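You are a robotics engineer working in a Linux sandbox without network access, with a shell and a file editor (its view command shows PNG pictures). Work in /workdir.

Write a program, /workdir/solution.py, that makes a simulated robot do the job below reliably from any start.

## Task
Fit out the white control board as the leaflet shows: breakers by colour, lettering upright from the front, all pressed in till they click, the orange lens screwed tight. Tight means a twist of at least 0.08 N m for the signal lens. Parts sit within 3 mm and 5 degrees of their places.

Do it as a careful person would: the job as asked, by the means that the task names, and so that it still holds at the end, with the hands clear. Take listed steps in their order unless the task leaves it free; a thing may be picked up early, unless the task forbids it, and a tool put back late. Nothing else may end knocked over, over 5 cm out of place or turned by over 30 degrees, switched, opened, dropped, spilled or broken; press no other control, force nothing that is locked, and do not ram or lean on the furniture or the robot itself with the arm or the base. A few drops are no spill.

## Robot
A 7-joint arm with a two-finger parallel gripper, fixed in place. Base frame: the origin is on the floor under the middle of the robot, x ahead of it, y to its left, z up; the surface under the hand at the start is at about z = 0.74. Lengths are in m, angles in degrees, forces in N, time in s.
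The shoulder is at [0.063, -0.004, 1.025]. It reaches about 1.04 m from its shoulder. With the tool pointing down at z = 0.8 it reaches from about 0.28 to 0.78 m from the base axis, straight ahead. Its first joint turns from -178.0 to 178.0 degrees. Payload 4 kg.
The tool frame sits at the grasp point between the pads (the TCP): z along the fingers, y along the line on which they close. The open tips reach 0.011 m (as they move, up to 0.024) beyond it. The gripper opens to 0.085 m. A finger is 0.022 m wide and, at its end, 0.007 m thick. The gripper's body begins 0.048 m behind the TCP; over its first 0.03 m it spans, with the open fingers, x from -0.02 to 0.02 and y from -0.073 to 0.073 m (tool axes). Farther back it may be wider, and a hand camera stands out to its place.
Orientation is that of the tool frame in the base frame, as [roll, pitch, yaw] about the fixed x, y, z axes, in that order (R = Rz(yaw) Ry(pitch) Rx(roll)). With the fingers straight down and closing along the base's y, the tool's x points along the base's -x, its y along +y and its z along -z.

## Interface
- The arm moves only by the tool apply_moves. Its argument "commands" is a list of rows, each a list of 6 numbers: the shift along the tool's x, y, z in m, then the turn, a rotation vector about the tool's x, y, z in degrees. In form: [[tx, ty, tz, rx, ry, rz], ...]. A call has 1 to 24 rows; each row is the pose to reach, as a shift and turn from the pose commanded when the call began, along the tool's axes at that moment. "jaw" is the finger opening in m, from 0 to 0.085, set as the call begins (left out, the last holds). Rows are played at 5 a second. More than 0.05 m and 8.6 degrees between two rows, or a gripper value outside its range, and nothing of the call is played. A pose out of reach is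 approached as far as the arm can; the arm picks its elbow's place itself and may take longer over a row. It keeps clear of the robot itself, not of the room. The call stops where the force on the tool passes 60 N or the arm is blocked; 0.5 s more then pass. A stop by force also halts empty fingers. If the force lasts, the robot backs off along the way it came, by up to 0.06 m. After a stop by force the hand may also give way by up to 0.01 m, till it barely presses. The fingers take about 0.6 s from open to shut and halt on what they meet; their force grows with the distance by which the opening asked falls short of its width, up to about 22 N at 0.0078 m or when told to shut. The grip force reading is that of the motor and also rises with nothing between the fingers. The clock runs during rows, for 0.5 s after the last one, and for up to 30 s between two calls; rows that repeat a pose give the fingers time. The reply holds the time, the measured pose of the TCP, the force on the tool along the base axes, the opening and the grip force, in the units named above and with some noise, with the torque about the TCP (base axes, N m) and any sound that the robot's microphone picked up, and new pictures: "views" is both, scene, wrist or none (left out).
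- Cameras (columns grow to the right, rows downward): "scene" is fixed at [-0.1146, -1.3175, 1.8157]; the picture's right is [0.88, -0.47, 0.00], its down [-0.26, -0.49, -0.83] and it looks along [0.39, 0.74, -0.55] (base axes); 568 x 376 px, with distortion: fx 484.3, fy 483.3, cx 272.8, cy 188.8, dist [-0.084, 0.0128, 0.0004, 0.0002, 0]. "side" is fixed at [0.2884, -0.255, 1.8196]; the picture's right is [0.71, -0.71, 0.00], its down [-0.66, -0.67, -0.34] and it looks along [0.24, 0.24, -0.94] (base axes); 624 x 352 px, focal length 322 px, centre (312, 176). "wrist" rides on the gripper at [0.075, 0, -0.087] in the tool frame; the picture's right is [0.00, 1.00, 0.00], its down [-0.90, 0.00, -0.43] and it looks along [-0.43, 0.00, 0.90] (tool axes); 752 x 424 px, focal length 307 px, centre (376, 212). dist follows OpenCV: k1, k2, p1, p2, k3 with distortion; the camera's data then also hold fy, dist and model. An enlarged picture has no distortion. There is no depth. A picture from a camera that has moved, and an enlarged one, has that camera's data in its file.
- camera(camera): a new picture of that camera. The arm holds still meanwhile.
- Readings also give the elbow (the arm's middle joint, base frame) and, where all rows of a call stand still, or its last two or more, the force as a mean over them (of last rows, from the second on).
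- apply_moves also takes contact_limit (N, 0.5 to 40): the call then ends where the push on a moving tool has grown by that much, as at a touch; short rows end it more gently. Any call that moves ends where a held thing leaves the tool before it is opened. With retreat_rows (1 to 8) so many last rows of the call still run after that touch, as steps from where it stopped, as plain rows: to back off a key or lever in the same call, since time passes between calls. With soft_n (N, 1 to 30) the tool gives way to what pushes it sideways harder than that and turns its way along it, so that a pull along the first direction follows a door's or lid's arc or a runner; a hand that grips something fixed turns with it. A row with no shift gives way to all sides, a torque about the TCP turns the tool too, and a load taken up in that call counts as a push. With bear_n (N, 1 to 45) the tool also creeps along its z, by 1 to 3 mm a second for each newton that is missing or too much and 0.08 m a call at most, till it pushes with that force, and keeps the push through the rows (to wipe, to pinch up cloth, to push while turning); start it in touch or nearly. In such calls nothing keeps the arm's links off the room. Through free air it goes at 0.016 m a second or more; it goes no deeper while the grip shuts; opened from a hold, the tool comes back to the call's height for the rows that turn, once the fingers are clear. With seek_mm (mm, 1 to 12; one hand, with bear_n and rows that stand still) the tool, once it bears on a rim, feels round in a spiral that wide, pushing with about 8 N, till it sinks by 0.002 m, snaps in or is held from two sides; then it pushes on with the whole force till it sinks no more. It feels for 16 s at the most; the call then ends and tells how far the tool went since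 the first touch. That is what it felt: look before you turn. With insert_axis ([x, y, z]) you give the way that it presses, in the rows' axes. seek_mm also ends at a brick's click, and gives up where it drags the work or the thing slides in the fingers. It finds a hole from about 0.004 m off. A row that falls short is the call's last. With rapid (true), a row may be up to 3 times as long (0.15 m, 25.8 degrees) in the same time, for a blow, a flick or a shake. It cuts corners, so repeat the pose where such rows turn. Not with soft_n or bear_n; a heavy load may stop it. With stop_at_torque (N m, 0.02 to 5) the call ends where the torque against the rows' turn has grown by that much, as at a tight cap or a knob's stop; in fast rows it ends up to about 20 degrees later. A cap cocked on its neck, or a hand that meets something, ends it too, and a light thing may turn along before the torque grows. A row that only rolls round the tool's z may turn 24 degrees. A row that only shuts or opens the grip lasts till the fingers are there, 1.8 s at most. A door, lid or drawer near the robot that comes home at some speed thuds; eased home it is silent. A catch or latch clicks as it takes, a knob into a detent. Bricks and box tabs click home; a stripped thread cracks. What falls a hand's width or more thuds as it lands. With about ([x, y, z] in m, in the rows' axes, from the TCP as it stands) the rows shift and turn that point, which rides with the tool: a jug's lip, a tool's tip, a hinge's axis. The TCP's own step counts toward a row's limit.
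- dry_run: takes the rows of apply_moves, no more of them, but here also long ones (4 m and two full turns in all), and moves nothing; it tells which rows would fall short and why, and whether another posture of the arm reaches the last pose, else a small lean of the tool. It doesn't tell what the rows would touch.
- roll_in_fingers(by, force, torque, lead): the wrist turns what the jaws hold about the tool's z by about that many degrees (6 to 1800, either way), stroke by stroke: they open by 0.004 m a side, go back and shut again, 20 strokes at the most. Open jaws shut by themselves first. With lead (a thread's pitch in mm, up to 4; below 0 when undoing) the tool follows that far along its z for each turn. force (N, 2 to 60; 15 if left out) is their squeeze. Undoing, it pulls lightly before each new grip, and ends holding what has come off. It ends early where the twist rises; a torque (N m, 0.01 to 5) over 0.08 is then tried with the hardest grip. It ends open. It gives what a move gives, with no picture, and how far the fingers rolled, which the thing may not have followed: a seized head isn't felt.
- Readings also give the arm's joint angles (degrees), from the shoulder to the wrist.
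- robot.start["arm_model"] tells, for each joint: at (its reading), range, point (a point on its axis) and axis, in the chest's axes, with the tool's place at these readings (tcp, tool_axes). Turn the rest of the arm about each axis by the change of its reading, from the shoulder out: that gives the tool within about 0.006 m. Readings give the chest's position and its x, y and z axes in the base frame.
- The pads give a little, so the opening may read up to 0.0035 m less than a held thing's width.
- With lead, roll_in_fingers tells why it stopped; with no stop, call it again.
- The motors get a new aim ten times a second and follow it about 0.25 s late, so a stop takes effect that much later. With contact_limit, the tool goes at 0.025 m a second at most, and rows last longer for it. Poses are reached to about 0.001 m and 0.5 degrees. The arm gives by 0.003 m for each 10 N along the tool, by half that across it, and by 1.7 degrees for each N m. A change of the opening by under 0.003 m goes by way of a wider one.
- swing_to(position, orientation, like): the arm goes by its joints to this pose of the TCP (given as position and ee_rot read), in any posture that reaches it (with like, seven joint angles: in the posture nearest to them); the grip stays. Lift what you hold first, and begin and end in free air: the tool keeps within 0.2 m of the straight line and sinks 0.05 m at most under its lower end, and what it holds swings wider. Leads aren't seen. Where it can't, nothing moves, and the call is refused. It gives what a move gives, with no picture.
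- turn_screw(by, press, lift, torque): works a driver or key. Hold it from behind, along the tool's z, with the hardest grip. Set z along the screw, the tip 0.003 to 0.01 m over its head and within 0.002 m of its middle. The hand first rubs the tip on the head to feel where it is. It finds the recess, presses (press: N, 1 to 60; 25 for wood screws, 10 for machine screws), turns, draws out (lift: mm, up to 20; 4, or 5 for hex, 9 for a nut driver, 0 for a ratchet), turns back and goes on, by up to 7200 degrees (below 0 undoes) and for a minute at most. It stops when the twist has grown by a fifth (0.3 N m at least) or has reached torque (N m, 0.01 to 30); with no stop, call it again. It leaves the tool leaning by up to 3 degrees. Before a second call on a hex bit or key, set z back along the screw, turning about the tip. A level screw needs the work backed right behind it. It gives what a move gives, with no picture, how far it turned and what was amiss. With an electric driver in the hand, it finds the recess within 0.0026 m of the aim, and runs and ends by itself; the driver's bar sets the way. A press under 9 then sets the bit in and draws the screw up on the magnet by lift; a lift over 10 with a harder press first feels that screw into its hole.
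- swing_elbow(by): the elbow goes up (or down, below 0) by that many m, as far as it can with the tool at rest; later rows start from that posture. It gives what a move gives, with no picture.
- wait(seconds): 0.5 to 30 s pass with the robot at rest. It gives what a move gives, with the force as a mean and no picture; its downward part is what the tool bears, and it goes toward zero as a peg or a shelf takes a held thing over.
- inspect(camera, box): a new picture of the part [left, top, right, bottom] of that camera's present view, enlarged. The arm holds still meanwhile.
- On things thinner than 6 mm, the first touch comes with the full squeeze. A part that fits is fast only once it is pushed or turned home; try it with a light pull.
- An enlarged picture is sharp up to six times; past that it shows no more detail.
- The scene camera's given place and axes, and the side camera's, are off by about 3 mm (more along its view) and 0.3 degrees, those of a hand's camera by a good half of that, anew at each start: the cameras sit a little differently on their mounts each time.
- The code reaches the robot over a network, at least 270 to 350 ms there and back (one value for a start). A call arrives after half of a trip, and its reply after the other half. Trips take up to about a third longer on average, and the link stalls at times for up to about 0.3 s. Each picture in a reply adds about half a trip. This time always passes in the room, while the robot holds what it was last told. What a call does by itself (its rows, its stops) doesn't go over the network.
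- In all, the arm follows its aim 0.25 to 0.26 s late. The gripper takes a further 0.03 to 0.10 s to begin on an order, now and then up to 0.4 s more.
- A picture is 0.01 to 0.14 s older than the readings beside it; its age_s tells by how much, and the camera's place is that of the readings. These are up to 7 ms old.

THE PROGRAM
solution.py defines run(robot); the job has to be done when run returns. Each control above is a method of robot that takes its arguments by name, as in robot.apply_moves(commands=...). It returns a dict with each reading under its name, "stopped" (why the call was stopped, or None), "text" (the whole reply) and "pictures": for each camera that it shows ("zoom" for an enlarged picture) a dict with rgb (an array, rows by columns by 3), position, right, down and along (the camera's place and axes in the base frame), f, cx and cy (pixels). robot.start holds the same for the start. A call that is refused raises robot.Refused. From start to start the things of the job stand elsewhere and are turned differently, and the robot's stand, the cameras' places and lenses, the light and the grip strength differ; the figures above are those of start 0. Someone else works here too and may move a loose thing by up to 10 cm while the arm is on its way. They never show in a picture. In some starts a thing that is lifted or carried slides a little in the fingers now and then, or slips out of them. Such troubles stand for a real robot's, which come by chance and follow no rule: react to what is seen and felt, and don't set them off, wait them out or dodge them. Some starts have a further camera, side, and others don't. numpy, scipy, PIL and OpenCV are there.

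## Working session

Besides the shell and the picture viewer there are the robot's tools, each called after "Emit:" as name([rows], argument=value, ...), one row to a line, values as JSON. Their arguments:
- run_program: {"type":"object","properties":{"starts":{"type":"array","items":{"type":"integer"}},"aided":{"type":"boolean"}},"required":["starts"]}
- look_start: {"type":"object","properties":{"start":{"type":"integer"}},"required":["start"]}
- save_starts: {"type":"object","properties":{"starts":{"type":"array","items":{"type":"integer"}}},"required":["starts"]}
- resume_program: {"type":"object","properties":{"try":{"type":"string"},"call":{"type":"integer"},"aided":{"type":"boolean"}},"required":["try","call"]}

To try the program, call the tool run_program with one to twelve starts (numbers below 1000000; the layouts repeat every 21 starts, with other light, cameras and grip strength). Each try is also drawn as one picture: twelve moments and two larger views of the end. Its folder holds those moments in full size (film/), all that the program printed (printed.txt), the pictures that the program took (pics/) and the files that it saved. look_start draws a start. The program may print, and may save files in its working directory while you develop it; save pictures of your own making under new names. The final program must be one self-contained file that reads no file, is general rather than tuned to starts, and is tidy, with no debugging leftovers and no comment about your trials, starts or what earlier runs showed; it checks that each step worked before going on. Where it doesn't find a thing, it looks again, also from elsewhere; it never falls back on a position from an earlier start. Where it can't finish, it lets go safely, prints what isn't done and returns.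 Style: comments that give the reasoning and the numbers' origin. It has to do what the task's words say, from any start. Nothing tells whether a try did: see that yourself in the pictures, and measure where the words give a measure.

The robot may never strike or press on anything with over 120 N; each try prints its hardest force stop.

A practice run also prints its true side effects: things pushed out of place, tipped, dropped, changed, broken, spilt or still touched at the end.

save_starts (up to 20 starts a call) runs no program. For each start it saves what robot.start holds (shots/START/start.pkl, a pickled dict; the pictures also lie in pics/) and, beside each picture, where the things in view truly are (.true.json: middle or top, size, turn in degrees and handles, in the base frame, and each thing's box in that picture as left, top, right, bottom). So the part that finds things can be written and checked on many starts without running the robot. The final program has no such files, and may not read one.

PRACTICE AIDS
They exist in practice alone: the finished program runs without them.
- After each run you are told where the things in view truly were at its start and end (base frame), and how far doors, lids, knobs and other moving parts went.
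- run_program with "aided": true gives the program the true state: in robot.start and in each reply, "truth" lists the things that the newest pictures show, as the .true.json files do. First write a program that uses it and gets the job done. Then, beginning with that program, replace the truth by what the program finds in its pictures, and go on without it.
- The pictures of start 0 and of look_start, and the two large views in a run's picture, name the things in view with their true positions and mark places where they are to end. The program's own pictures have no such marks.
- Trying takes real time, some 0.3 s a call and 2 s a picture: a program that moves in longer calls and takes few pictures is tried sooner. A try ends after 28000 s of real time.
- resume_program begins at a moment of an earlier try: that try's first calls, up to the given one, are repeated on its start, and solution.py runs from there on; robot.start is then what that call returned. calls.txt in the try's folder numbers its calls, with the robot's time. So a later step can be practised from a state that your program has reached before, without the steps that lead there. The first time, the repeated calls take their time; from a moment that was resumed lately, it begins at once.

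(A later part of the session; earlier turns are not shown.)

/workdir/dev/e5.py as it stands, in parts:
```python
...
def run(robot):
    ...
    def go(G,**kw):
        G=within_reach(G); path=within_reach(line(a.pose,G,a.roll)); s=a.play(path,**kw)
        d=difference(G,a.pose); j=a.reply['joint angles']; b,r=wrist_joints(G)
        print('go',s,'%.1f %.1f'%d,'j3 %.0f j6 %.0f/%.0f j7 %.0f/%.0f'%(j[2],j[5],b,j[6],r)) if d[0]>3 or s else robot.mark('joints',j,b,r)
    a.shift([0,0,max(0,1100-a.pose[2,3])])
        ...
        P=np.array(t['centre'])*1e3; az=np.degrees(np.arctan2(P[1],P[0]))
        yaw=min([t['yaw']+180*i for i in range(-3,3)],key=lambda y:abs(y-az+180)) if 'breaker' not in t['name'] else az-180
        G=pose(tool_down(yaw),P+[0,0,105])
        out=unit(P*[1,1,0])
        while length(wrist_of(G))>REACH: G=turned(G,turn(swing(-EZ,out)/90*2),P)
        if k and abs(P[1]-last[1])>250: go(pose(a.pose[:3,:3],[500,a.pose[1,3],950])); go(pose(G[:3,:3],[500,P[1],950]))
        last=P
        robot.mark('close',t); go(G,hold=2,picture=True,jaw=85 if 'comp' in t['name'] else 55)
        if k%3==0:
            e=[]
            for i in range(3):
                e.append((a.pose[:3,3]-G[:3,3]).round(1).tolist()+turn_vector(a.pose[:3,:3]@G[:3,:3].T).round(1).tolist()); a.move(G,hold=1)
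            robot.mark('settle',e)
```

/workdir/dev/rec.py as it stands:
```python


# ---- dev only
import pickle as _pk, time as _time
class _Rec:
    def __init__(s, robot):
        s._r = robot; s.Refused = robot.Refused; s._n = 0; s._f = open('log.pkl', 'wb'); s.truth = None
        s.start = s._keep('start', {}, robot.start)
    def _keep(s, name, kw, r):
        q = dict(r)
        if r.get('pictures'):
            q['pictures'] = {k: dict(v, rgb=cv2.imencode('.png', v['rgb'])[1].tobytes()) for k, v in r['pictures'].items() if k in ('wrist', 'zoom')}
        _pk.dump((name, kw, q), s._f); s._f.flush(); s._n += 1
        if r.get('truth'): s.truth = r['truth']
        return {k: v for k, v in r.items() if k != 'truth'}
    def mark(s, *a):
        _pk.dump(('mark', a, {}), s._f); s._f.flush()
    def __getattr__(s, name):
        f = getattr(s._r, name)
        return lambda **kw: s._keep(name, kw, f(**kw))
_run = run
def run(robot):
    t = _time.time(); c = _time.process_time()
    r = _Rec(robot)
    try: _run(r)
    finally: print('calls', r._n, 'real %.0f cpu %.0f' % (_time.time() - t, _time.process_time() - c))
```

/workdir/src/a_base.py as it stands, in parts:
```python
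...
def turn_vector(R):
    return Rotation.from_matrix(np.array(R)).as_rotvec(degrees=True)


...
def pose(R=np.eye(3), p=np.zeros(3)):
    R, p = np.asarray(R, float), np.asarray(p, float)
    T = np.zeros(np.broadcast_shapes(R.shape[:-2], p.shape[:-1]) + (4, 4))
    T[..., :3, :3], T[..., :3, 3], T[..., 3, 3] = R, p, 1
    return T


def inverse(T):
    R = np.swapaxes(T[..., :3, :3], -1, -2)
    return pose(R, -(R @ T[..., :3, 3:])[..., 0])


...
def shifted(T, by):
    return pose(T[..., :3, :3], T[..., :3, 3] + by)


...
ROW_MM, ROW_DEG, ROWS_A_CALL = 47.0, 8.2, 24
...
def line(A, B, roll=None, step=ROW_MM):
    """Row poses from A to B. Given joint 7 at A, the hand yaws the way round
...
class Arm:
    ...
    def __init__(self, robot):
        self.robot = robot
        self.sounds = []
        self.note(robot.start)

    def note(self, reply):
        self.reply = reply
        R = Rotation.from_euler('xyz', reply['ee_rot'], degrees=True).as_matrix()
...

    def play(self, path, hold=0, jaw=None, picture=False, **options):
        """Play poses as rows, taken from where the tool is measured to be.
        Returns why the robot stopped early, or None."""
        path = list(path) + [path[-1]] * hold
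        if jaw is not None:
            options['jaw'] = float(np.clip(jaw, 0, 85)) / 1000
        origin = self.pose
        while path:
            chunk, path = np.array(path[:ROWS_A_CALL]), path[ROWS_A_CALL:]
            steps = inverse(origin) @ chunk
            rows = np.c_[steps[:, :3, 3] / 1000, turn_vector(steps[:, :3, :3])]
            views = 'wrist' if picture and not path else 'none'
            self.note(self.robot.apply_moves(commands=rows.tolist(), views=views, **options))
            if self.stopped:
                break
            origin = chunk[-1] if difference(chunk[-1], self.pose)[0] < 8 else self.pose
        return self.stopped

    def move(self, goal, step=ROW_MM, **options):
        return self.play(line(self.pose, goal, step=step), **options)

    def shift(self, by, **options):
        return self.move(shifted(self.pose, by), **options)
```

Emit:
run_program(starts=[21,22,23,24,25,26,27], aided=true)

```text
start 21: the program ran to its end; ended at 66 s after 28 calls; force stops 0; side effects: none; picture: runs/011_start21/film.png
truly, at the start (base frame, m): orange breaker middle [0.512, 0.245, 0.77], turned -90.0 degrees; green breaker middle [0.512, -0.265, 0.77], turned -90.0 degrees; yellow breaker middle [0.512, 0.365, 0.77], turned -90.0 degrees; orange breaker middle [0.512, -0.305, 0.77], turned -90.0 degrees; orange breaker middle [0.512, 0.325, 0.77], turned -90.0 degrees; yellow breaker middle [0.512, -0.345, 0.77], turned -90.0 degrees; green breaker middle [0.512, 0.285, 0.77], turned -90.0 degrees; orange breaker middle [0.512, -0.225, 0.77], turned -90.0 degrees; speed controller middle [0.58, 0.362, 0.763], turned 11.0 degrees; speed controller middle [0.613, 0.283, 0.763], turned -4.0 degrees; speed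 controller middle [0.665, -0.422, 0.758], turned -79.0 degrees; speed controller middle [0.758, -0.368, 0.763], turned 1.0 degrees; robot computer middle [0.683, 0.381, 0.763], turned -143.0 degrees; voltage regulator middle [0.474, -0.401, 0.757], turned 179.0 degrees; robot radio middle [0.748, -0.265, 0.761], turned -63.0 degrees; signal lens middle [0.665, -0.333, 0.77], turned 16.0 degrees
truly, at the end (base frame, m): orange breaker middle [0.512, 0.245, 0.77], turned -90.0 degrees; green breaker middle [0.512, -0.265, 0.77], turned -90.0 degrees; yellow breaker middle [0.512, 0.365, 0.77], turned -90.0 degrees; orange breaker middle [0.512, -0.305, 0.77], turned -90.0 degrees; orange breaker middle [0.512, 0.325, 0.77], turned -90.0 degrees; yellow breaker middle [0.512, -0.345, 0.77], turned -90.0 degrees; green breaker middle [0.512, 0.285, 0.77], turned -90.0 degrees; orange breaker middle [0.512, -0.225, 0.77], turned -90.0 degrees; speed controller middle [0.58, 0.362, 0.763], turned 11.0 degrees; speed controller middle [0.613, 0.283, 0.763], turned -4.0 degrees; speed controller middle [0.665, -0.422, 0.758], turned -79.0 degrees; speed controller middle [0.758, -0.368, 0.763], turned 1.0 degrees; robot computer middle [0.683, 0.381, 0.763], turned -143.0 degrees; voltage regulator middle [0.474, -0.401, 0.757], turned 179.0 degrees; robot radio middle [0.748, -0.265, 0.761], turned -63.0 degrees; signal lens middle [0.665, -0.333, 0.77], turned 16.0 degrees
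go None 3.2 0.2 j3 -25 j6 52/51 j7 -11/-2
go None 3.8 0.2 j3 -7 j6 77/78 j7 -46/-44
go None 5.0 0.2 j3 -23 j6 71/68 j7 23/29
go None 3.4 0.1 j3 -24 j6 85/85 j7 38/45
go None 3.9 0.1 j3 -35 j6 71/68 j7 -54/-37
go None 5.2 0.1 j3 -32 j6 73/69 j7 -46/-31
go None 5.0 0.2 j3 -33 j6 74/71 j7 -39/-24
calls 29 real 72 cpu 1

start 22: the program ran to its end; ended at 75 s after 29 calls; force stops 0; side effects: none; picture: runs/011_start22/film.png
truly, at the start (base frame, m): orange breaker middle [0.622, 0.159, 0.756], turned 138.0 degrees; green breaker middle [0.612, -0.315, 0.77], turned -90.0 degrees; yellow breaker middle [0.612, 0.315, 0.77], turned -90.0 degrees; orange breaker middle [0.612, -0.355, 0.77], turned -90.0 degrees; orange breaker middle [0.612, 0.275, 0.77], turned -90.0 degrees; yellow breaker middle [0.612, -0.395, 0.77], turned -90.0 degrees; green breaker middle [0.614, 0.215, 0.768], turned -78.0 degrees; orange breaker middle [0.612, -0.275, 0.77], turned -90.0 degrees; speed controller middle [0.9, 0.265, 0.752], turned -94.0 degrees; speed controller middle [0.605, 0.387, 0.759], turned -41.0 degrees; speed controller middle [0.525, -0.333, 0.752], turned 89.0 degrees; speed controller middle [0.552, -0.187, 0.759], turned -106.0 degrees; robot computer middle [0.723, 0.232, 0.763], turned 104.0 degrees; voltage regulator middle [0.553, -0.409, 0.756], turned 86.0 degrees; robot radio middle [0.685, -0.453, 0.759], turned -131.0 degrees; signal lens middle [0.766, -0.402, 0.77], turned 86.0 degrees
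truly, at the end (base frame, m): orange breaker middle [0.622, 0.159, 0.756], turned 138.0 degrees; green breaker middle [0.612, -0.315, 0.77], turned -90.0 degrees; yellow breaker middle [0.612, 0.315, 0.77], turned -90.0 degrees; orange breaker middle [0.612, -0.355, 0.77], turned -90.0 degrees; orange breaker middle [0.612, 0.275, 0.77], turned -90.0 degrees; yellow breaker middle [0.612, -0.395, 0.77], turned -90.0 degrees; green breaker middle [0.614, 0.215, 0.768], turned -78.0 degrees; orange breaker middle [0.612, -0.275, 0.77], turned -90.0 degrees; speed controller middle [0.9, 0.265, 0.752], turned -94.0 degrees; speed controller middle [0.605, 0.387, 0.759], turned -41.0 degrees; speed controller middle [0.525, -0.333, 0.752], turned 89.0 degrees; speed controller middle [0.552, -0.187, 0.759], turned -106.0 degrees; robot computer middle [0.723, 0.232, 0.763], turned 104.0 degrees; voltage regulator middle [0.553, -0.409, 0.756], turned 86.0 degrees; robot radio middle [0.685, -0.453, 0.759], turned -131.0 degrees; signal lens middle [0.766, -0.402, 0.77], turned 86.0 degrees
calls 30 real 84 cpu 1

start 23: the program ran to its end; ended at 65 s after 28 calls; force stops 0; side effects: none; picture: runs/011_start23/film.png
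truly, at the start (base frame, m): orange breaker middle [0.512, 0.195, 0.77], turned -90.0 degrees; green breaker middle [0.512, -0.315, 0.77], turned -90.0 degrees; yellow breaker middle [0.512, 0.315, 0.77], turned -90.0 degrees; orange breaker middle [0.512, -0.355, 0.77], turned -90.0 degrees; orange breaker middle [0.512, 0.275, 0.77], turned -90.0 degrees; yellow breaker middle [0.512, -0.395, 0.77], turned -90.0 degrees; green breaker middle [0.512, 0.235, 0.77], turned -90.0 degrees; orange breaker middle [0.512, -0.275, 0.77], turned -90.0 degrees; speed controller middle [0.468, 0.375, 0.758], turned 36.0 degrees; speed controller middle [0.426, 0.047, 0.752], turned -92.0 degrees; speed controller middle [0.422, -0.211, 0.752], turned 46.0 degrees; speed controller middle [0.457, -0.364, 0.758], turned -90.0 degrees; robot computer middle [0.589, 0.221, 0.763], turned 100.0 degrees; voltage regulator middle [0.785, -0.314, 0.757], turned -64.0 degrees; robot radio middle [0.534, -0.465, 0.75], turned 4.0 degrees; signal lens middle [0.64, -0.395, 0.77], turned -90.0 degrees
truly, at the end (base frame, m): orange breaker middle [0.512, 0.195, 0.77], turned -90.0 degrees; green breaker middle [0.512, -0.315, 0.77], turned -90.0 degrees; yellow breaker middle [0.512, 0.315, 0.77], turned -90.0 degrees; orange breaker middle [0.512, -0.355, 0.77], turned -90.0 degrees; orange breaker middle [0.512, 0.275, 0.77], turned -90.0 degrees; yellow breaker middle [0.512, -0.395, 0.77], turned -90.0 degrees; green breaker middle [0.512, 0.235, 0.77], turned -90.0 degrees; orange breaker middle [0.512, -0.275, 0.77], turned -90.0 degrees; speed controller middle [0.468, 0.375, 0.758], turned 36.0 degrees; speed controller middle [0.426, 0.047, 0.752], turned -92.0 degrees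; speed controller middle [0.422, -0.211, 0.752], turned 46.0 degrees; speed controller middle [0.457, -0.364, 0.758], turned -90.0 degrees; robot computer middle [0.589, 0.221, 0.763], turned 100.0 degrees; voltage regulator middle [0.785, -0.314, 0.757], turned -64.0 degrees; robot radio middle [0.534, -0.465, 0.75], turned 4.0 degrees; signal lens middle [0.64, -0.395, 0.77], turned -90.0 degrees
calls 29 real 70 cpu 1

start 24: the program ran to its end; ended at 72 s after 33 calls; force stops 0; side effects: none; picture: runs/011_start24/film.png
truly, at the start (base frame, m): orange breaker middle [0.512, 0.445, 0.77], turned -90.0 degrees; green breaker middle [0.512, -0.065, 0.77], turned -90.0 degrees; yellow breaker middle [0.512, 0.565, 0.77], turned -90.0 degrees; orange breaker middle [0.512, -0.105, 0.77], turned -90.0 degrees; orange breaker middle [0.512, 0.528, 0.771], turned -90.0 degrees; yellow breaker middle [0.512, -0.145, 0.77], turned -90.0 degrees; green breaker middle [0.505, 0.506, 0.763], turned 90.0 degrees; orange breaker middle [0.512, -0.025, 0.77], turned -90.0 degrees; speed controller middle [0.421, 0.209, 0.752], turned 93.0 degrees; speed controller middle [0.604, 0.552, 0.763], turned -14.0 degrees; speed controller middle [0.628, -0.218, 0.752], turned -176.0 degrees; speed controller middle [0.417, 0.06, 0.752], turned -99.0 degrees; robot computer middle [0.515, 0.653, 0.758], turned -49.0 degrees; voltage regulator middle [0.429, -0.016, 0.75], turned 78.0 degrees; robot radio middle [0.764, -0.124, 0.761], turned 57.0 degrees; signal lens middle [0.685, -0.157, 0.77], turned -160.0 degrees
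truly, at the end (base frame, m): orange breaker middle [0.512, 0.445, 0.77], turned -90.0 degrees; green breaker middle [0.512, -0.065, 0.77], turned -90.0 degrees; yellow breaker middle [0.512, 0.565, 0.77], turned -90.0 degrees; orange breaker middle [0.512, -0.105, 0.77], turned -90.0 degrees; orange breaker middle [0.512, 0.528, 0.771], turned -90.0 degrees; yellow breaker middle [0.512, -0.145, 0.77], turned -90.0 degrees; green breaker middle [0.505, 0.506, 0.763], turned 90.0 degrees; orange breaker middle [0.512, -0.025, 0.77], turned -90.0 degrees; speed controller middle [0.421, 0.209, 0.752], turned 93.0 degrees; speed controller middle [0.604, 0.552, 0.763], turned -14.0 degrees; speed controller middle [0.628, -0.218, 0.752], turned -176.0 degrees; speed controller middle [0.417, 0.06, 0.752], turned -99.0 degrees; robot computer middle [0.515, 0.653, 0.758], turned -49.0 degrees; voltage regulator middle [0.429, -0.016, 0.75], turned 78.0 degrees; robot radio middle [0.764, -0.124, 0.761], turned 57.0 degrees; signal lens middle [0.685, -0.157, 0.77], turned -160.0 degrees
go None 3.6 0.3 j3 12 j6 66/65 j7 2/0
go None 3.3 0.1 j3 -12 j6 40/39 j7 72/80
go None 3.8 0.2 j3 -14 j6 39/39 j7 62/71
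go None 3.1 0.1 j3 -17 j6 44/43 j7 51/63
calls 34 real 82 cpu 1

start 25: the program ran to its end; ended at 70 s after 29 calls; force stops 0; side effects: none; picture: runs/011_start25/film.png
truly, at the start (base frame, m): orange breaker middle [0.492, 0.12, 0.756], turned -123.0 degrees; green breaker middle [0.512, -0.365, 0.77], turned -90.0 degrees; yellow breaker middle [0.512, 0.265, 0.77], turned -90.0 degrees; orange breaker middle [0.512, -0.405, 0.77], turned -90.0 degrees; orange breaker middle [0.512, 0.225, 0.77], turned -90.0 degrees; yellow breaker middle [0.512, -0.445, 0.77], turned -90.0 degrees; green breaker middle [0.512, 0.185, 0.77], turned -90.0 degrees; orange breaker middle [0.512, -0.325, 0.77], turned -90.0 degrees; speed controller middle [0.617, 0.203, 0.763], turned -15.0 degrees; speed controller middle [0.752, 0.207, 0.763], turned 130.0 degrees; speed controller middle [0.418, -0.053, 0.752], turned 67.0 degrees; speed controller middle [0.428, -0.433, 0.752], turned 88.0 degrees; robot computer middle [0.633, 0.296, 0.763], turned 47.0 degrees; voltage regulator middle [0.806, -0.342, 0.75], turned 175.0 degrees; robot radio middle [0.537, -0.533, 0.75], turned -124.0 degrees; signal lens middle [0.64, -0.445, 0.77], turned -90.0 degrees
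truly, at the end (base frame, m): orange breaker middle [0.492, 0.12, 0.756], turned -123.0 degrees; green breaker middle [0.512, -0.365, 0.77], turned -90.0 degrees; yellow breaker middle [0.512, 0.265, 0.77], turned -90.0 degrees; orange breaker middle [0.512, -0.405, 0.77], turned -90.0 degrees; orange breaker middle [0.512, 0.225, 0.77], turned -90.0 degrees; yellow breaker middle [0.512, -0.445, 0.77], turned -90.0 degrees; green breaker middle [0.512, 0.185, 0.77], turned -90.0 degrees; orange breaker middle [0.512, -0.325, 0.77], turned -90.0 degrees; speed controller middle [0.617, 0.203, 0.763], turned -15.0 degrees; speed controller middle [0.752, 0.207, 0.763], turned 130.0 degrees; speed controller middle [0.418, -0.053, 0.752], turned 67.0 degrees; speed controller middle [0.428, -0.433, 0.752], turned 88.0 degrees; robot computer middle [0.633, 0.296, 0.763], turned 47.0 degrees; voltage regulator middle [0.806, -0.342, 0.75], turned 175.0 degrees; robot radio middle [0.537, -0.533, 0.75], turned -124.0 degrees; signal lens middle [0.64, -0.445, 0.77], turned -90.0 degrees
go None 3.1 0.3 j3 32 j6 67/65 j7 7/0
go None 3.9 0.2 j3 47 j6 88/83 j7 -64/-76
go None 3.6 0.4 j3 28 j6 47/43 j7 55/40
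go None 4.6 0.4 j3 12 j6 61/61 j7 80/74
go None 3.2 0.3 j3 31 j6 69/65 j7 -19/-35
calls 30 real 82 cpu 1

start 26: the program ran to its end; ended at 78 s after 33 calls; force stops 0; side effects: none; picture: runs/011_start26/film.png
truly, at the start (base frame, m): orange breaker middle [0.526, 0.116, 0.756], turned -104.0 degrees; green breaker middle [0.512, -0.365, 0.77], turned -90.0 degrees; yellow breaker middle [0.512, 0.265, 0.77], turned -90.0 degrees; orange breaker middle [0.512, -0.405, 0.77], turned -90.0 degrees; orange breaker middle [0.512, 0.225, 0.77], turned -90.0 degrees; yellow breaker middle [0.55, -0.445, 0.756], turned -180.0 degrees; green breaker middle [0.512, 0.185, 0.77], turned -90.0 degrees; orange breaker middle [0.512, -0.325, 0.77], turned -90.0 degrees; speed controller middle [0.709, 0.172, 0.763], turned -104.0 degrees; speed controller middle [0.608, 0.195, 0.763], turned 146.0 degrees; speed controller middle [0.425, -0.319, 0.752], turned 175.0 degrees; speed controller middle [0.617, -0.324, 0.763], turned 149.0 degrees; robot computer middle [0.696, 0.296, 0.763], turned 131.0 degrees; voltage regulator middle [0.422, -0.433, 0.75], turned 51.0 degrees; robot radio middle [0.429, -0.238, 0.756], turned -39.0 degrees; signal lens middle [0.636, -0.454, 0.77], turned 36.0 degrees
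truly, at the end (base frame, m): orange breaker middle [0.526, 0.116, 0.756], turned -104.0 degrees; green breaker middle [0.512, -0.365, 0.77], turned -90.0 degrees; yellow breaker middle [0.512, 0.265, 0.77], turned -90.0 degrees; orange breaker middle [0.512, -0.405, 0.77], turned -90.0 degrees; orange breaker middle [0.512, 0.225, 0.77], turned -90.0 degrees; yellow breaker middle [0.55, -0.445, 0.756], turned -180.0 degrees; green breaker middle [0.512, 0.185, 0.77], turned -90.0 degrees; orange breaker middle [0.512, -0.325, 0.77], turned -90.0 degrees; speed controller middle [0.709, 0.172, 0.763], turned -104.0 degrees; speed controller middle [0.608, 0.195, 0.763], turned 146.0 degrees; speed controller middle [0.425, -0.319, 0.752], turned 175.0 degrees; speed controller middle [0.617, -0.324, 0.763], turned 149.0 degrees; robot computer middle [0.696, 0.296, 0.763], turned 131.0 degrees; voltage regulator middle [0.422, -0.433, 0.75], turned 51.0 degrees; robot radio middle [0.429, -0.238, 0.756], turned -39.0 degrees; signal lens middle [0.636, -0.454, 0.77], turned 36.0 degrees
go None 3.2 0.6 j3 -44 j6 84/79 j7 46/61
calls 34 real 83 cpu 1

start 27: the program ran to its end; ended at 80 s after 34 calls; force stops 0; side effects: none; picture: runs/011_start27/film.png
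truly, at the start (base frame, m): orange breaker middle [0.528, 0.123, 0.756], turned -177.0 degrees; green breaker middle [0.512, -0.365, 0.77], turned -90.0 degrees; yellow breaker middle [0.512, 0.265, 0.77], turned -90.0 degrees; orange breaker middle [0.512, -0.405, 0.77], turned -90.0 degrees; orange breaker middle [0.512, 0.228, 0.771], turned -90.0 degrees; yellow breaker middle [0.523, -0.463, 0.768], turned 88.0 degrees; green breaker middle [0.521, 0.206, 0.763], turned -90.0 degrees; orange breaker middle [0.512, -0.325, 0.77], turned -90.0 degrees; speed controller middle [0.434, 0.2, 0.758], turned -143.0 degrees; speed controller middle [0.596, 0.339, 0.752], turned 160.0 degrees; speed controller middle [0.815, -0.446, 0.752], turned 8.0 degrees; speed controller middle [0.432, -0.336, 0.752], turned -104.0 degrees; robot computer middle [0.703, 0.278, 0.763], turned -171.0 degrees; voltage regulator middle [0.795, -0.345, 0.755], turned -114.0 degrees; robot radio middle [0.684, -0.527, 0.756], turned 114.0 degrees; signal lens middle [0.64, -0.445, 0.77], turned -90.0 degrees
truly, at the end (base frame, m): orange breaker middle [0.528, 0.123, 0.756], turned -177.0 degrees; green breaker middle [0.512, -0.365, 0.77], turned -90.0 degrees; yellow breaker middle [0.512, 0.265, 0.77], turned -90.0 degrees; orange breaker middle [0.512, -0.405, 0.77], turned -90.0 degrees; orange breaker middle [0.512, 0.228, 0.771], turned -90.0 degrees; yellow breaker middle [0.523, -0.463, 0.768], turned 88.0 degrees; green breaker middle [0.521, 0.206, 0.763], turned -90.0 degrees; orange breaker middle [0.512, -0.325, 0.77], turned -90.0 degrees; speed controller middle [0.434, 0.2, 0.758], turned -143.0 degrees; speed controller middle [0.596, 0.339, 0.752], turned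 160.0 degrees; speed controller middle [0.815, -0.446, 0.752], turned 8.0 degrees; speed controller middle [0.432, -0.336, 0.752], turned -104.0 degrees; robot computer middle [0.703, 0.278, 0.763], turned -171.0 degrees; voltage regulator middle [0.795, -0.345, 0.755], turned -114.0 degrees; robot radio middle [0.684, -0.527, 0.756], turned 114.0 degrees; signal lens middle [0.64, -0.445, 0.77], turned -90.0 degrees
go None 3.6 0.5 j3 56 j6 68/62 j7 24/-3
calls 35 real 94 cpu 1
```

```bash
cd /workdir; cat > dev/lg.py <<'E'
import pickle,cv2,numpy as np,glob
np.set_printoptions(precision=2,suppress=True,linewidth=160)
def load(d,pics=True):
    if not str(d).startswith('/'): d=sorted(glob.glob(f'/workdir/runs/*_start{d}'))[-1] if str(d).isdigit() else '/workdir/runs/'+d
    out=[]
    with open(d+'/log.pkl','rb') as f:
        while True:
            try: n,kw,r=pickle.load(f)
            except EOFError: break
            if pics and r.get('pictures'):
                for v in r['pictures'].values(): v['rgb']=cv2.imdecode(np.frombuffer(v['rgb'],np.uint8),1)
            out.append((n,kw,r))
    return out
def marked(L,name):
    return [(L[i][1][1:],next(x[2] for x in L[i+1:] if x[2].get('pictures'))) for i in range(len(L)) if L[i][0]=='mark' and L[i][1][0]==name]
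def mont(ims,nc,fn='/workdir/m.png',size=None):
    size=size or ims[0].shape[1::-1]
    ims=[cv2.resize(im,size,interpolation=cv2.INTER_AREA) if im.shape[1::-1]!=tuple(size) else im for im in ims]
    while len(ims)%nc: ims.append(np.zeros_like(ims[0]))
    cv2.imwrite(fn,np.vstack([np.hstack(ims[i:i+nc]) for i in range(0,len(ims),nc)])[...,::-1])
E
python3 - <<'E'
import sys; sys.path.insert(0,'/workdir/dev')
from lg import *
for s in (21,22,24):
    L=load(s,False)
    for n,kw,r in L:
        if n=='mark' and kw[0]=='settle': print(s,*kw[1])
E
```

```text
21 [-3.5, 1.0, 1.0, -0.1, -0.1, -0.0] [0.2, -0.2, 0.1, 0.0, -0.0, -0.0] [0.9, -1.4, -0.0, -0.1, -0.1, -0.0]
21 [-2.7, 2.1, -0.3, 0.1, 0.0, 0.0] [-0.3, 1.0, -1.3, -0.0, -0.0, -0.0] [1.2, 0.0, -0.7, 0.1, 0.0, 0.0]
21 [-0.1, -0.9, -4.9, -0.0, 0.2, 0.1] [0.1, 0.6, 0.6, 0.1, 0.1, 0.1] [0.6, -1.0, 0.2, -0.1, -0.3, 0.1]
22 [0.6, 1.6, -1.1, 0.1, -0.1, 0.1] [0.3, -0.4, -0.4, 0.1, 0.0, -0.0] [0.1, 0.1, 0.5, 0.1, -0.1, -0.0]
22 [-0.7, 0.7, -0.4, 0.3, -0.1, -0.0] [0.6, -0.8, -0.6, -0.1, 0.2, -0.0] [-0.2, 0.0, 0.3, -0.1, 0.2, -0.0]
22 [0.2, -0.7, -0.1, 0.0, -0.3, -0.0] [-0.5, 0.5, -0.3, 0.2, 0.3, -0.0] [0.7, -0.6, 0.7, 0.0, -0.3, -0.0]
24 [-0.7, -0.7, 0.6, 0.2, 0.0, -0.1] [-0.1, 0.1, -0.1, 0.2, 0.1, -0.1] [-0.1, 0.1, 0.2, -0.2, -0.3, 0.4]
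24 [0.1, -0.4, 3.3, -0.1, -0.1, 0.0] [0.2, -0.5, -0.8, -0.1, 0.0, -0.1] [0.2, -0.7, -0.8, 0.6, -0.0, -0.1]
24 [0.3, 0.4, 1.6, 0.1, -0.1, -0.2] [-0.1, 0.5, 0.4, 0.1, -0.1, -0.2] [0.2, 0.6, -0.3, 0.1, -0.1, 0.3]
24 [0.5, -1.0, -0.9, -0.3, -0.1, 0.1] [-0.1, -0.3, 0.4, 0.1, 0.2, 0.1] [-0.2, -0.3, 0.3, 0.1, 0.2, 0.1]
```

```bash
cd /workdir; cut -c1-200 runs/010_start19/printed.txt | head -60
```

```text
grip [0.59, 0.2975, 0.7794] [-180.0, 0.0, 32.1] F [-0.01, 0.0, 0.29] M [0.02, 0.07, 0.01] 0.056  
lift [0.5915, 0.2962, 0.8696] [-180.0, 0.0, 32.1] F [-0.22, -0.33, -0.88] M [0.01, 0.0, 0.01] 0.056  
   truth [0.706, 0.031, 0.784] -90.0 0 [0.772, 0.796]
touch [0.7061, 0.032, 0.7914] [179.9, 0.1, -89.9] F [-0.7, -0.2, -1.3] M [-0.01, 0.06, -0.03] 0.056 stopped in row 4: the force on the tool changed by as much a 
push [0.7061, 0.0319, 0.7901] [-180.0, 0.0, -89.9] F [-0.8, 1.5, -1.4] M [-0.01, -0.01, -0.02] 0.056  
push [0.7061, 0.0322, 0.7887] [-180.0, 0.1, -89.9] F [0.3, 0.2, -1.9] M [0.01, -0.05, 0.04] 0.056  
push [0.7063, 0.0323, 0.7884] [179.9, 0.0, -90.0] F [-3.0, 0.2, 2.7] M [-0.03, 0.07, -0.07] 0.056  
push [0.706, 0.0323, 0.7874] [-180.0, 0.0, -90.0] F [-2.0, 0.5, 3.7] M [-0.06, -0.09, -0.1] 0.056  snap
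   truth [0.706, 0.032, 0.772] -90.0 0 [0.76, 0.784]
pull [0.706, 0.0323, 0.7874] [-180.0, 0.0, -90.0] F [0.0, -0.1, -2.4] M [0.06, -0.16, -0.1] 0.056  
pull [0.706, 0.0323, 0.7874] [-180.0, 0.0, -90.0] F [-1.8, -0.3, -8.8] M [0.08, -0.24, -0.14] 0.056  
open [0.7067, 0.0321, 0.7908] [-179.7, 0.0, -89.8] F [0.18, -0.04, 0.18] M [0.02, 0.0, 0.03] 0.0684  pop
grip [0.6376, -0.3272, 0.7839] [-179.9, 0.0, 90.7] F [-0.14, 0.04, -0.07] M [0.02, 0.01, 0.01] 0.044  
lift [0.64, -0.3253, 0.8723] [-179.9, 0.0, 90.7] F [-0.42, 0.24, -0.19] M [-0.02, 0.01, 0.01] 0.044  
   truth [0.707, -0.144, 0.78] -90.0 0 [0.769, 0.79]
touch [0.7062, -0.1425, 0.7979] [179.8, 0.0, -90.2] F [0.1, 0.7, 0.8] M [0.0, -0.03, -0.01] 0.044 stopped in row 3: the force on the tool changed by as much a 
push [0.7066, -0.1428, 0.7977] [-180.0, -0.1, -90.2] F [-0.7, 0.2, 2.4] M [-0.1, -0.05, -0.04] 0.044  
push [0.7066, -0.1429, 0.7977] [-180.0, -0.1, -90.2] F [-1.9, 0.5, 4.2] M [-0.12, -0.07, 0.0] 0.044  
push [0.7066, -0.1429, 0.7977] [180.0, -0.2, -90.1] F [-2.1, 0.2, 7.1] M [-0.06, -0.01, 0.05] 0.044  
push [0.7066, -0.1429, 0.7976] [-179.9, -0.2, -90.1] F [-2.1, 0.1, 9.9] M [-0.12, 0.02, 0.09] 0.044  
push [0.7066, -0.1429, 0.7975] [-179.9, -0.1, -90.0] F [-3.5, 0.6, 11.8] M [-0.09, 0.04, 0.12] 0.044  
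push [0.7063, -0.1427, 0.794] [179.9, -0.1, -90.0] F [-3.4, 0.7, 11.1] M [-0.02, 0.11, 0.11] 0.044  
push [0.7063, -0.1428, 0.7939] [179.9, 0.0, -90.0] F [-6.2, 1.4, 14.3] M [-0.03, 0.15, 0.06] 0.044  
push [0.7064, -0.1428, 0.7936] [179.8, 0.1, -90.1] F [-8.6, 1.5, 17.1] M [0.04, 0.24, 0.07] 0.044  
push [0.7064, -0.143, 0.7924] [179.9, 0.1, -90.1] F [-6.1, 0.9, 16.7] M [0.0, 0.2, 0.08] 0.044  
   truth [0.706, -0.145, 0.772] -90.0 5 [0.759, 0.786]
seek [0.7056, -0.1403, 0.7891] [-178.9, 0.3, -90.4] F [0.1, 0.2, 7.3] M [-0.03, 0.02, -0.04] 0.044 stopped in row 1: it sank and bears again, or is held from t snap
time: 75.8
position: [0.7056, -0.1403, 0.7891]
ee_rot: [-178.9, 0.3, -90.4]
force: [0.9, 0.6, 0.5]
mean force: [0.1, 0.2, 7.3]
moment: [-0.03, 0.02, -0.04]
opening: 0.044
grasp_force: 19.9
joint angles: [3.2, 65.5, 43.5, 54.3, -41.9, 72.1, -57.5]
elbow: [0.4475, 0.0174, 1.1949]
joints allow a turn about the tool's z of: [120.0, -270.0]
the tool went since the first touch: [-0.0007, 0.0028, -0.0034]
chest position: [0.0001, 0.0, 1.0249]
chest axes: [[1.0, 0.0, 0.0], [0.0, 1.0, 0.0], [0.0, 0.0, 1.0]]
heard: snap
stopped in row 1: it sank and bears again, or is held from two sides; the commanded pose is now the measured one
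pull [0.7056, -0.1402, 0.7891] [-178.9, 0.3, -90.3] F [1.5, -0.2, -6.0] M [-0.04, -0.05, 0.0] 0.044  
open [0.7057, -0.1403, 0.7892] [-178.9, 0.3, -90.4] F [-0.08, -0.01, -0.37] M [0.0, 0.01, 0.01] 0.0564  
grip [0.4357, 0.1847, 0.7743] [179.8, 0.0, 121.1] F [-0.19, -0.09, 0.11] M [-0.03, 0.01, -0.02] 0.0338  
lift [0.4348, 0.1852, 0.8623] [179.8, 0.0, 121.1] F [-0.19, -0.15, -0.18] M [0.02, -0.03, -0.01] 0.0338  
   truth [0.614, 0.033, 0.783] -90.0 0 [0.771, 0.795]
touch [0.6141, 0.0324, 0.8] [179.9, 0.0, 90.1] F [-0.2, -0.7, 0.9] M [-0.01, 0.01, 0.0] 0.0338 stopped in row 4: the force on the tool changed by as much a 
push [0.6145, 0.0324, 0.7999] [179.8, 0.1, 90.1] F [-0.3, 0.3, 3.0] M [0.02, -0.04, 0.03] 0.0338  
push [0.6149, 0.0325, 0.7998] [179.6, 0.1, 90.1] F [-3.0, -0.3, 7.1] M [-0.01, -0.06, -0.01] 0.0338  
push [0.6149, 0.0324, 0.7998] [179.5, 0.0, 90.2] F [-2.1, 0.5, 7.9] M [-0.06, -0.06, -0.01] 0.0338  
push [0.615, 0.0324, 0.799] [179.5, 0.0, 90.2] F [-4.0, 0.5, 11.4] M [-0.03, -0.06, 0.04] 0.0338  
push [0.6149, 0.0322, 0.7979] [179.4, 0.0, 90.2] F [-5.1, 0.4, 13.1] M [-0.01, -0.07, -0.02] 0.0338  
push [0.6152, 0.0323, 0.7971] [179.5, 0.1, 90.2] F [-6.4, -1.2, 15.1] M [-0.05, -0.02, 0.03] 0.0346  
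push [0.615, 0.0322, 0.7955] [179.5, 0.1, 90.1] F [-7.0, -0.5, 16.2] M [-0.04, -0.05, 0.0] 0.0348  
push [0.6152, 0.0321, 0.7937] [179.4, 0.0, 90.1] F [-7.4, -0.2, 17.8] M [-0.03, -0.08, 0.0] 0.0358  
push [0.6154, 0.0321, 0.7935] [179.3, 0.0, 90.1] F [-6.5, 0.2, 20.1] M [-0.05, -0.03, 0.04] 0.0358  
   truth [0.616, 0.032, 0.775] -90.0 11 [0.759, 0.79]
seek [0.6118, 0.0322, 0.7884] [-180.0, 0.0, 90.2] F [-0.54, -0.22, 7.63] M [0.05, -0.15, -0.15] 0.0338  
```

```bash
cd /workdir; python3 - <<'E'
s=open('src/a_base.py').read()
s=s.replace("""        self.note(robot.start)

""","""        self.note(robot.start)
        self.aim = self.pose

""")
a=s.index('    def play(')
s=s[:a]+'''    def play(self, path, hold=0, jaw=None, picture=False, **options):
        """Play poses as rows. Returns why the robot stopped early, or None.

        Rows count from the commanded pose, which no reading gives, so it is
        carried along here as the aim."""
        path = list(path) + [path[-1]] * hold
        if jaw is not None:
            options['jaw'] = float(np.clip(jaw, 0, 85)) / 1000
        while path:
            chunk, path = np.array(path[:ROWS_A_CALL]), path[ROWS_A_CALL:]
            steps = inverse(self.aim) @ chunk
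            rows = np.c_[steps[:, :3, 3] / 1000, turn_vector(steps[:, :3, :3])]
            views = 'wrist' if picture and not path else 'none'
            self.note(self.robot.apply_moves(commands=rows.tolist(), views=views, **options))
            self.aim = self.pose if self.stopped else chunk[-1]
            if self.stopped:
                break
        return self.stopped

    def move(self, goal, step=ROW_MM, **options):
        return self.play(line(self.aim, goal, step=step), **options)

    def shift(self, by, **options):
        return self.move(shifted(self.aim, by), **options)
'''
open('src/a_base.py','w').write(s)
s=open('dev/e5.py').read()
s=s.replace("line(a.pose,G","line(a.aim,G")
a=s.index('        if k%3==0')
s=s[:a]+'''        if k==2:
            def er(): return (a.pose[:3,3]-a.aim[:3,3]).round(1).tolist()
            e=[er()]
            for i in range(3): a.move(a.aim,hold=1); e.append(er())
            robot.mark('still',e); e=[]
            for i in range(3): a.note(robot.wait(seconds=1)); e.append(er())
            robot.mark('wait',e); e=[]
            for i in range(4): a.shift([0.3,0,0],hold=1); e.append(er())
            robot.mark('small',e); e=[]
            for i in range(4): a.shift([0,0,-3],hold=1,contact_limit=5); e.append(er())
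            robot.mark('contact',e); e=[]
            for i in range(4): a.shift([0,0,3],hold=1); e.append(er())
            robot.mark('up',e)
            robot.mark('dry',robot.dry_run(commands=[[0,0,0.01,0,0,0]]),robot.dry_run(commands=[[0,0,-0.9,0,0,0]]))
'''
s=s.replace("if d[0]>3 or s","if d[0]>4 or s")
open('dev/e5.py','w').write(s)
E
cat src/a_base.py dev/e5.py dev/rec.py > solution.py
```

```text
(no output)
```

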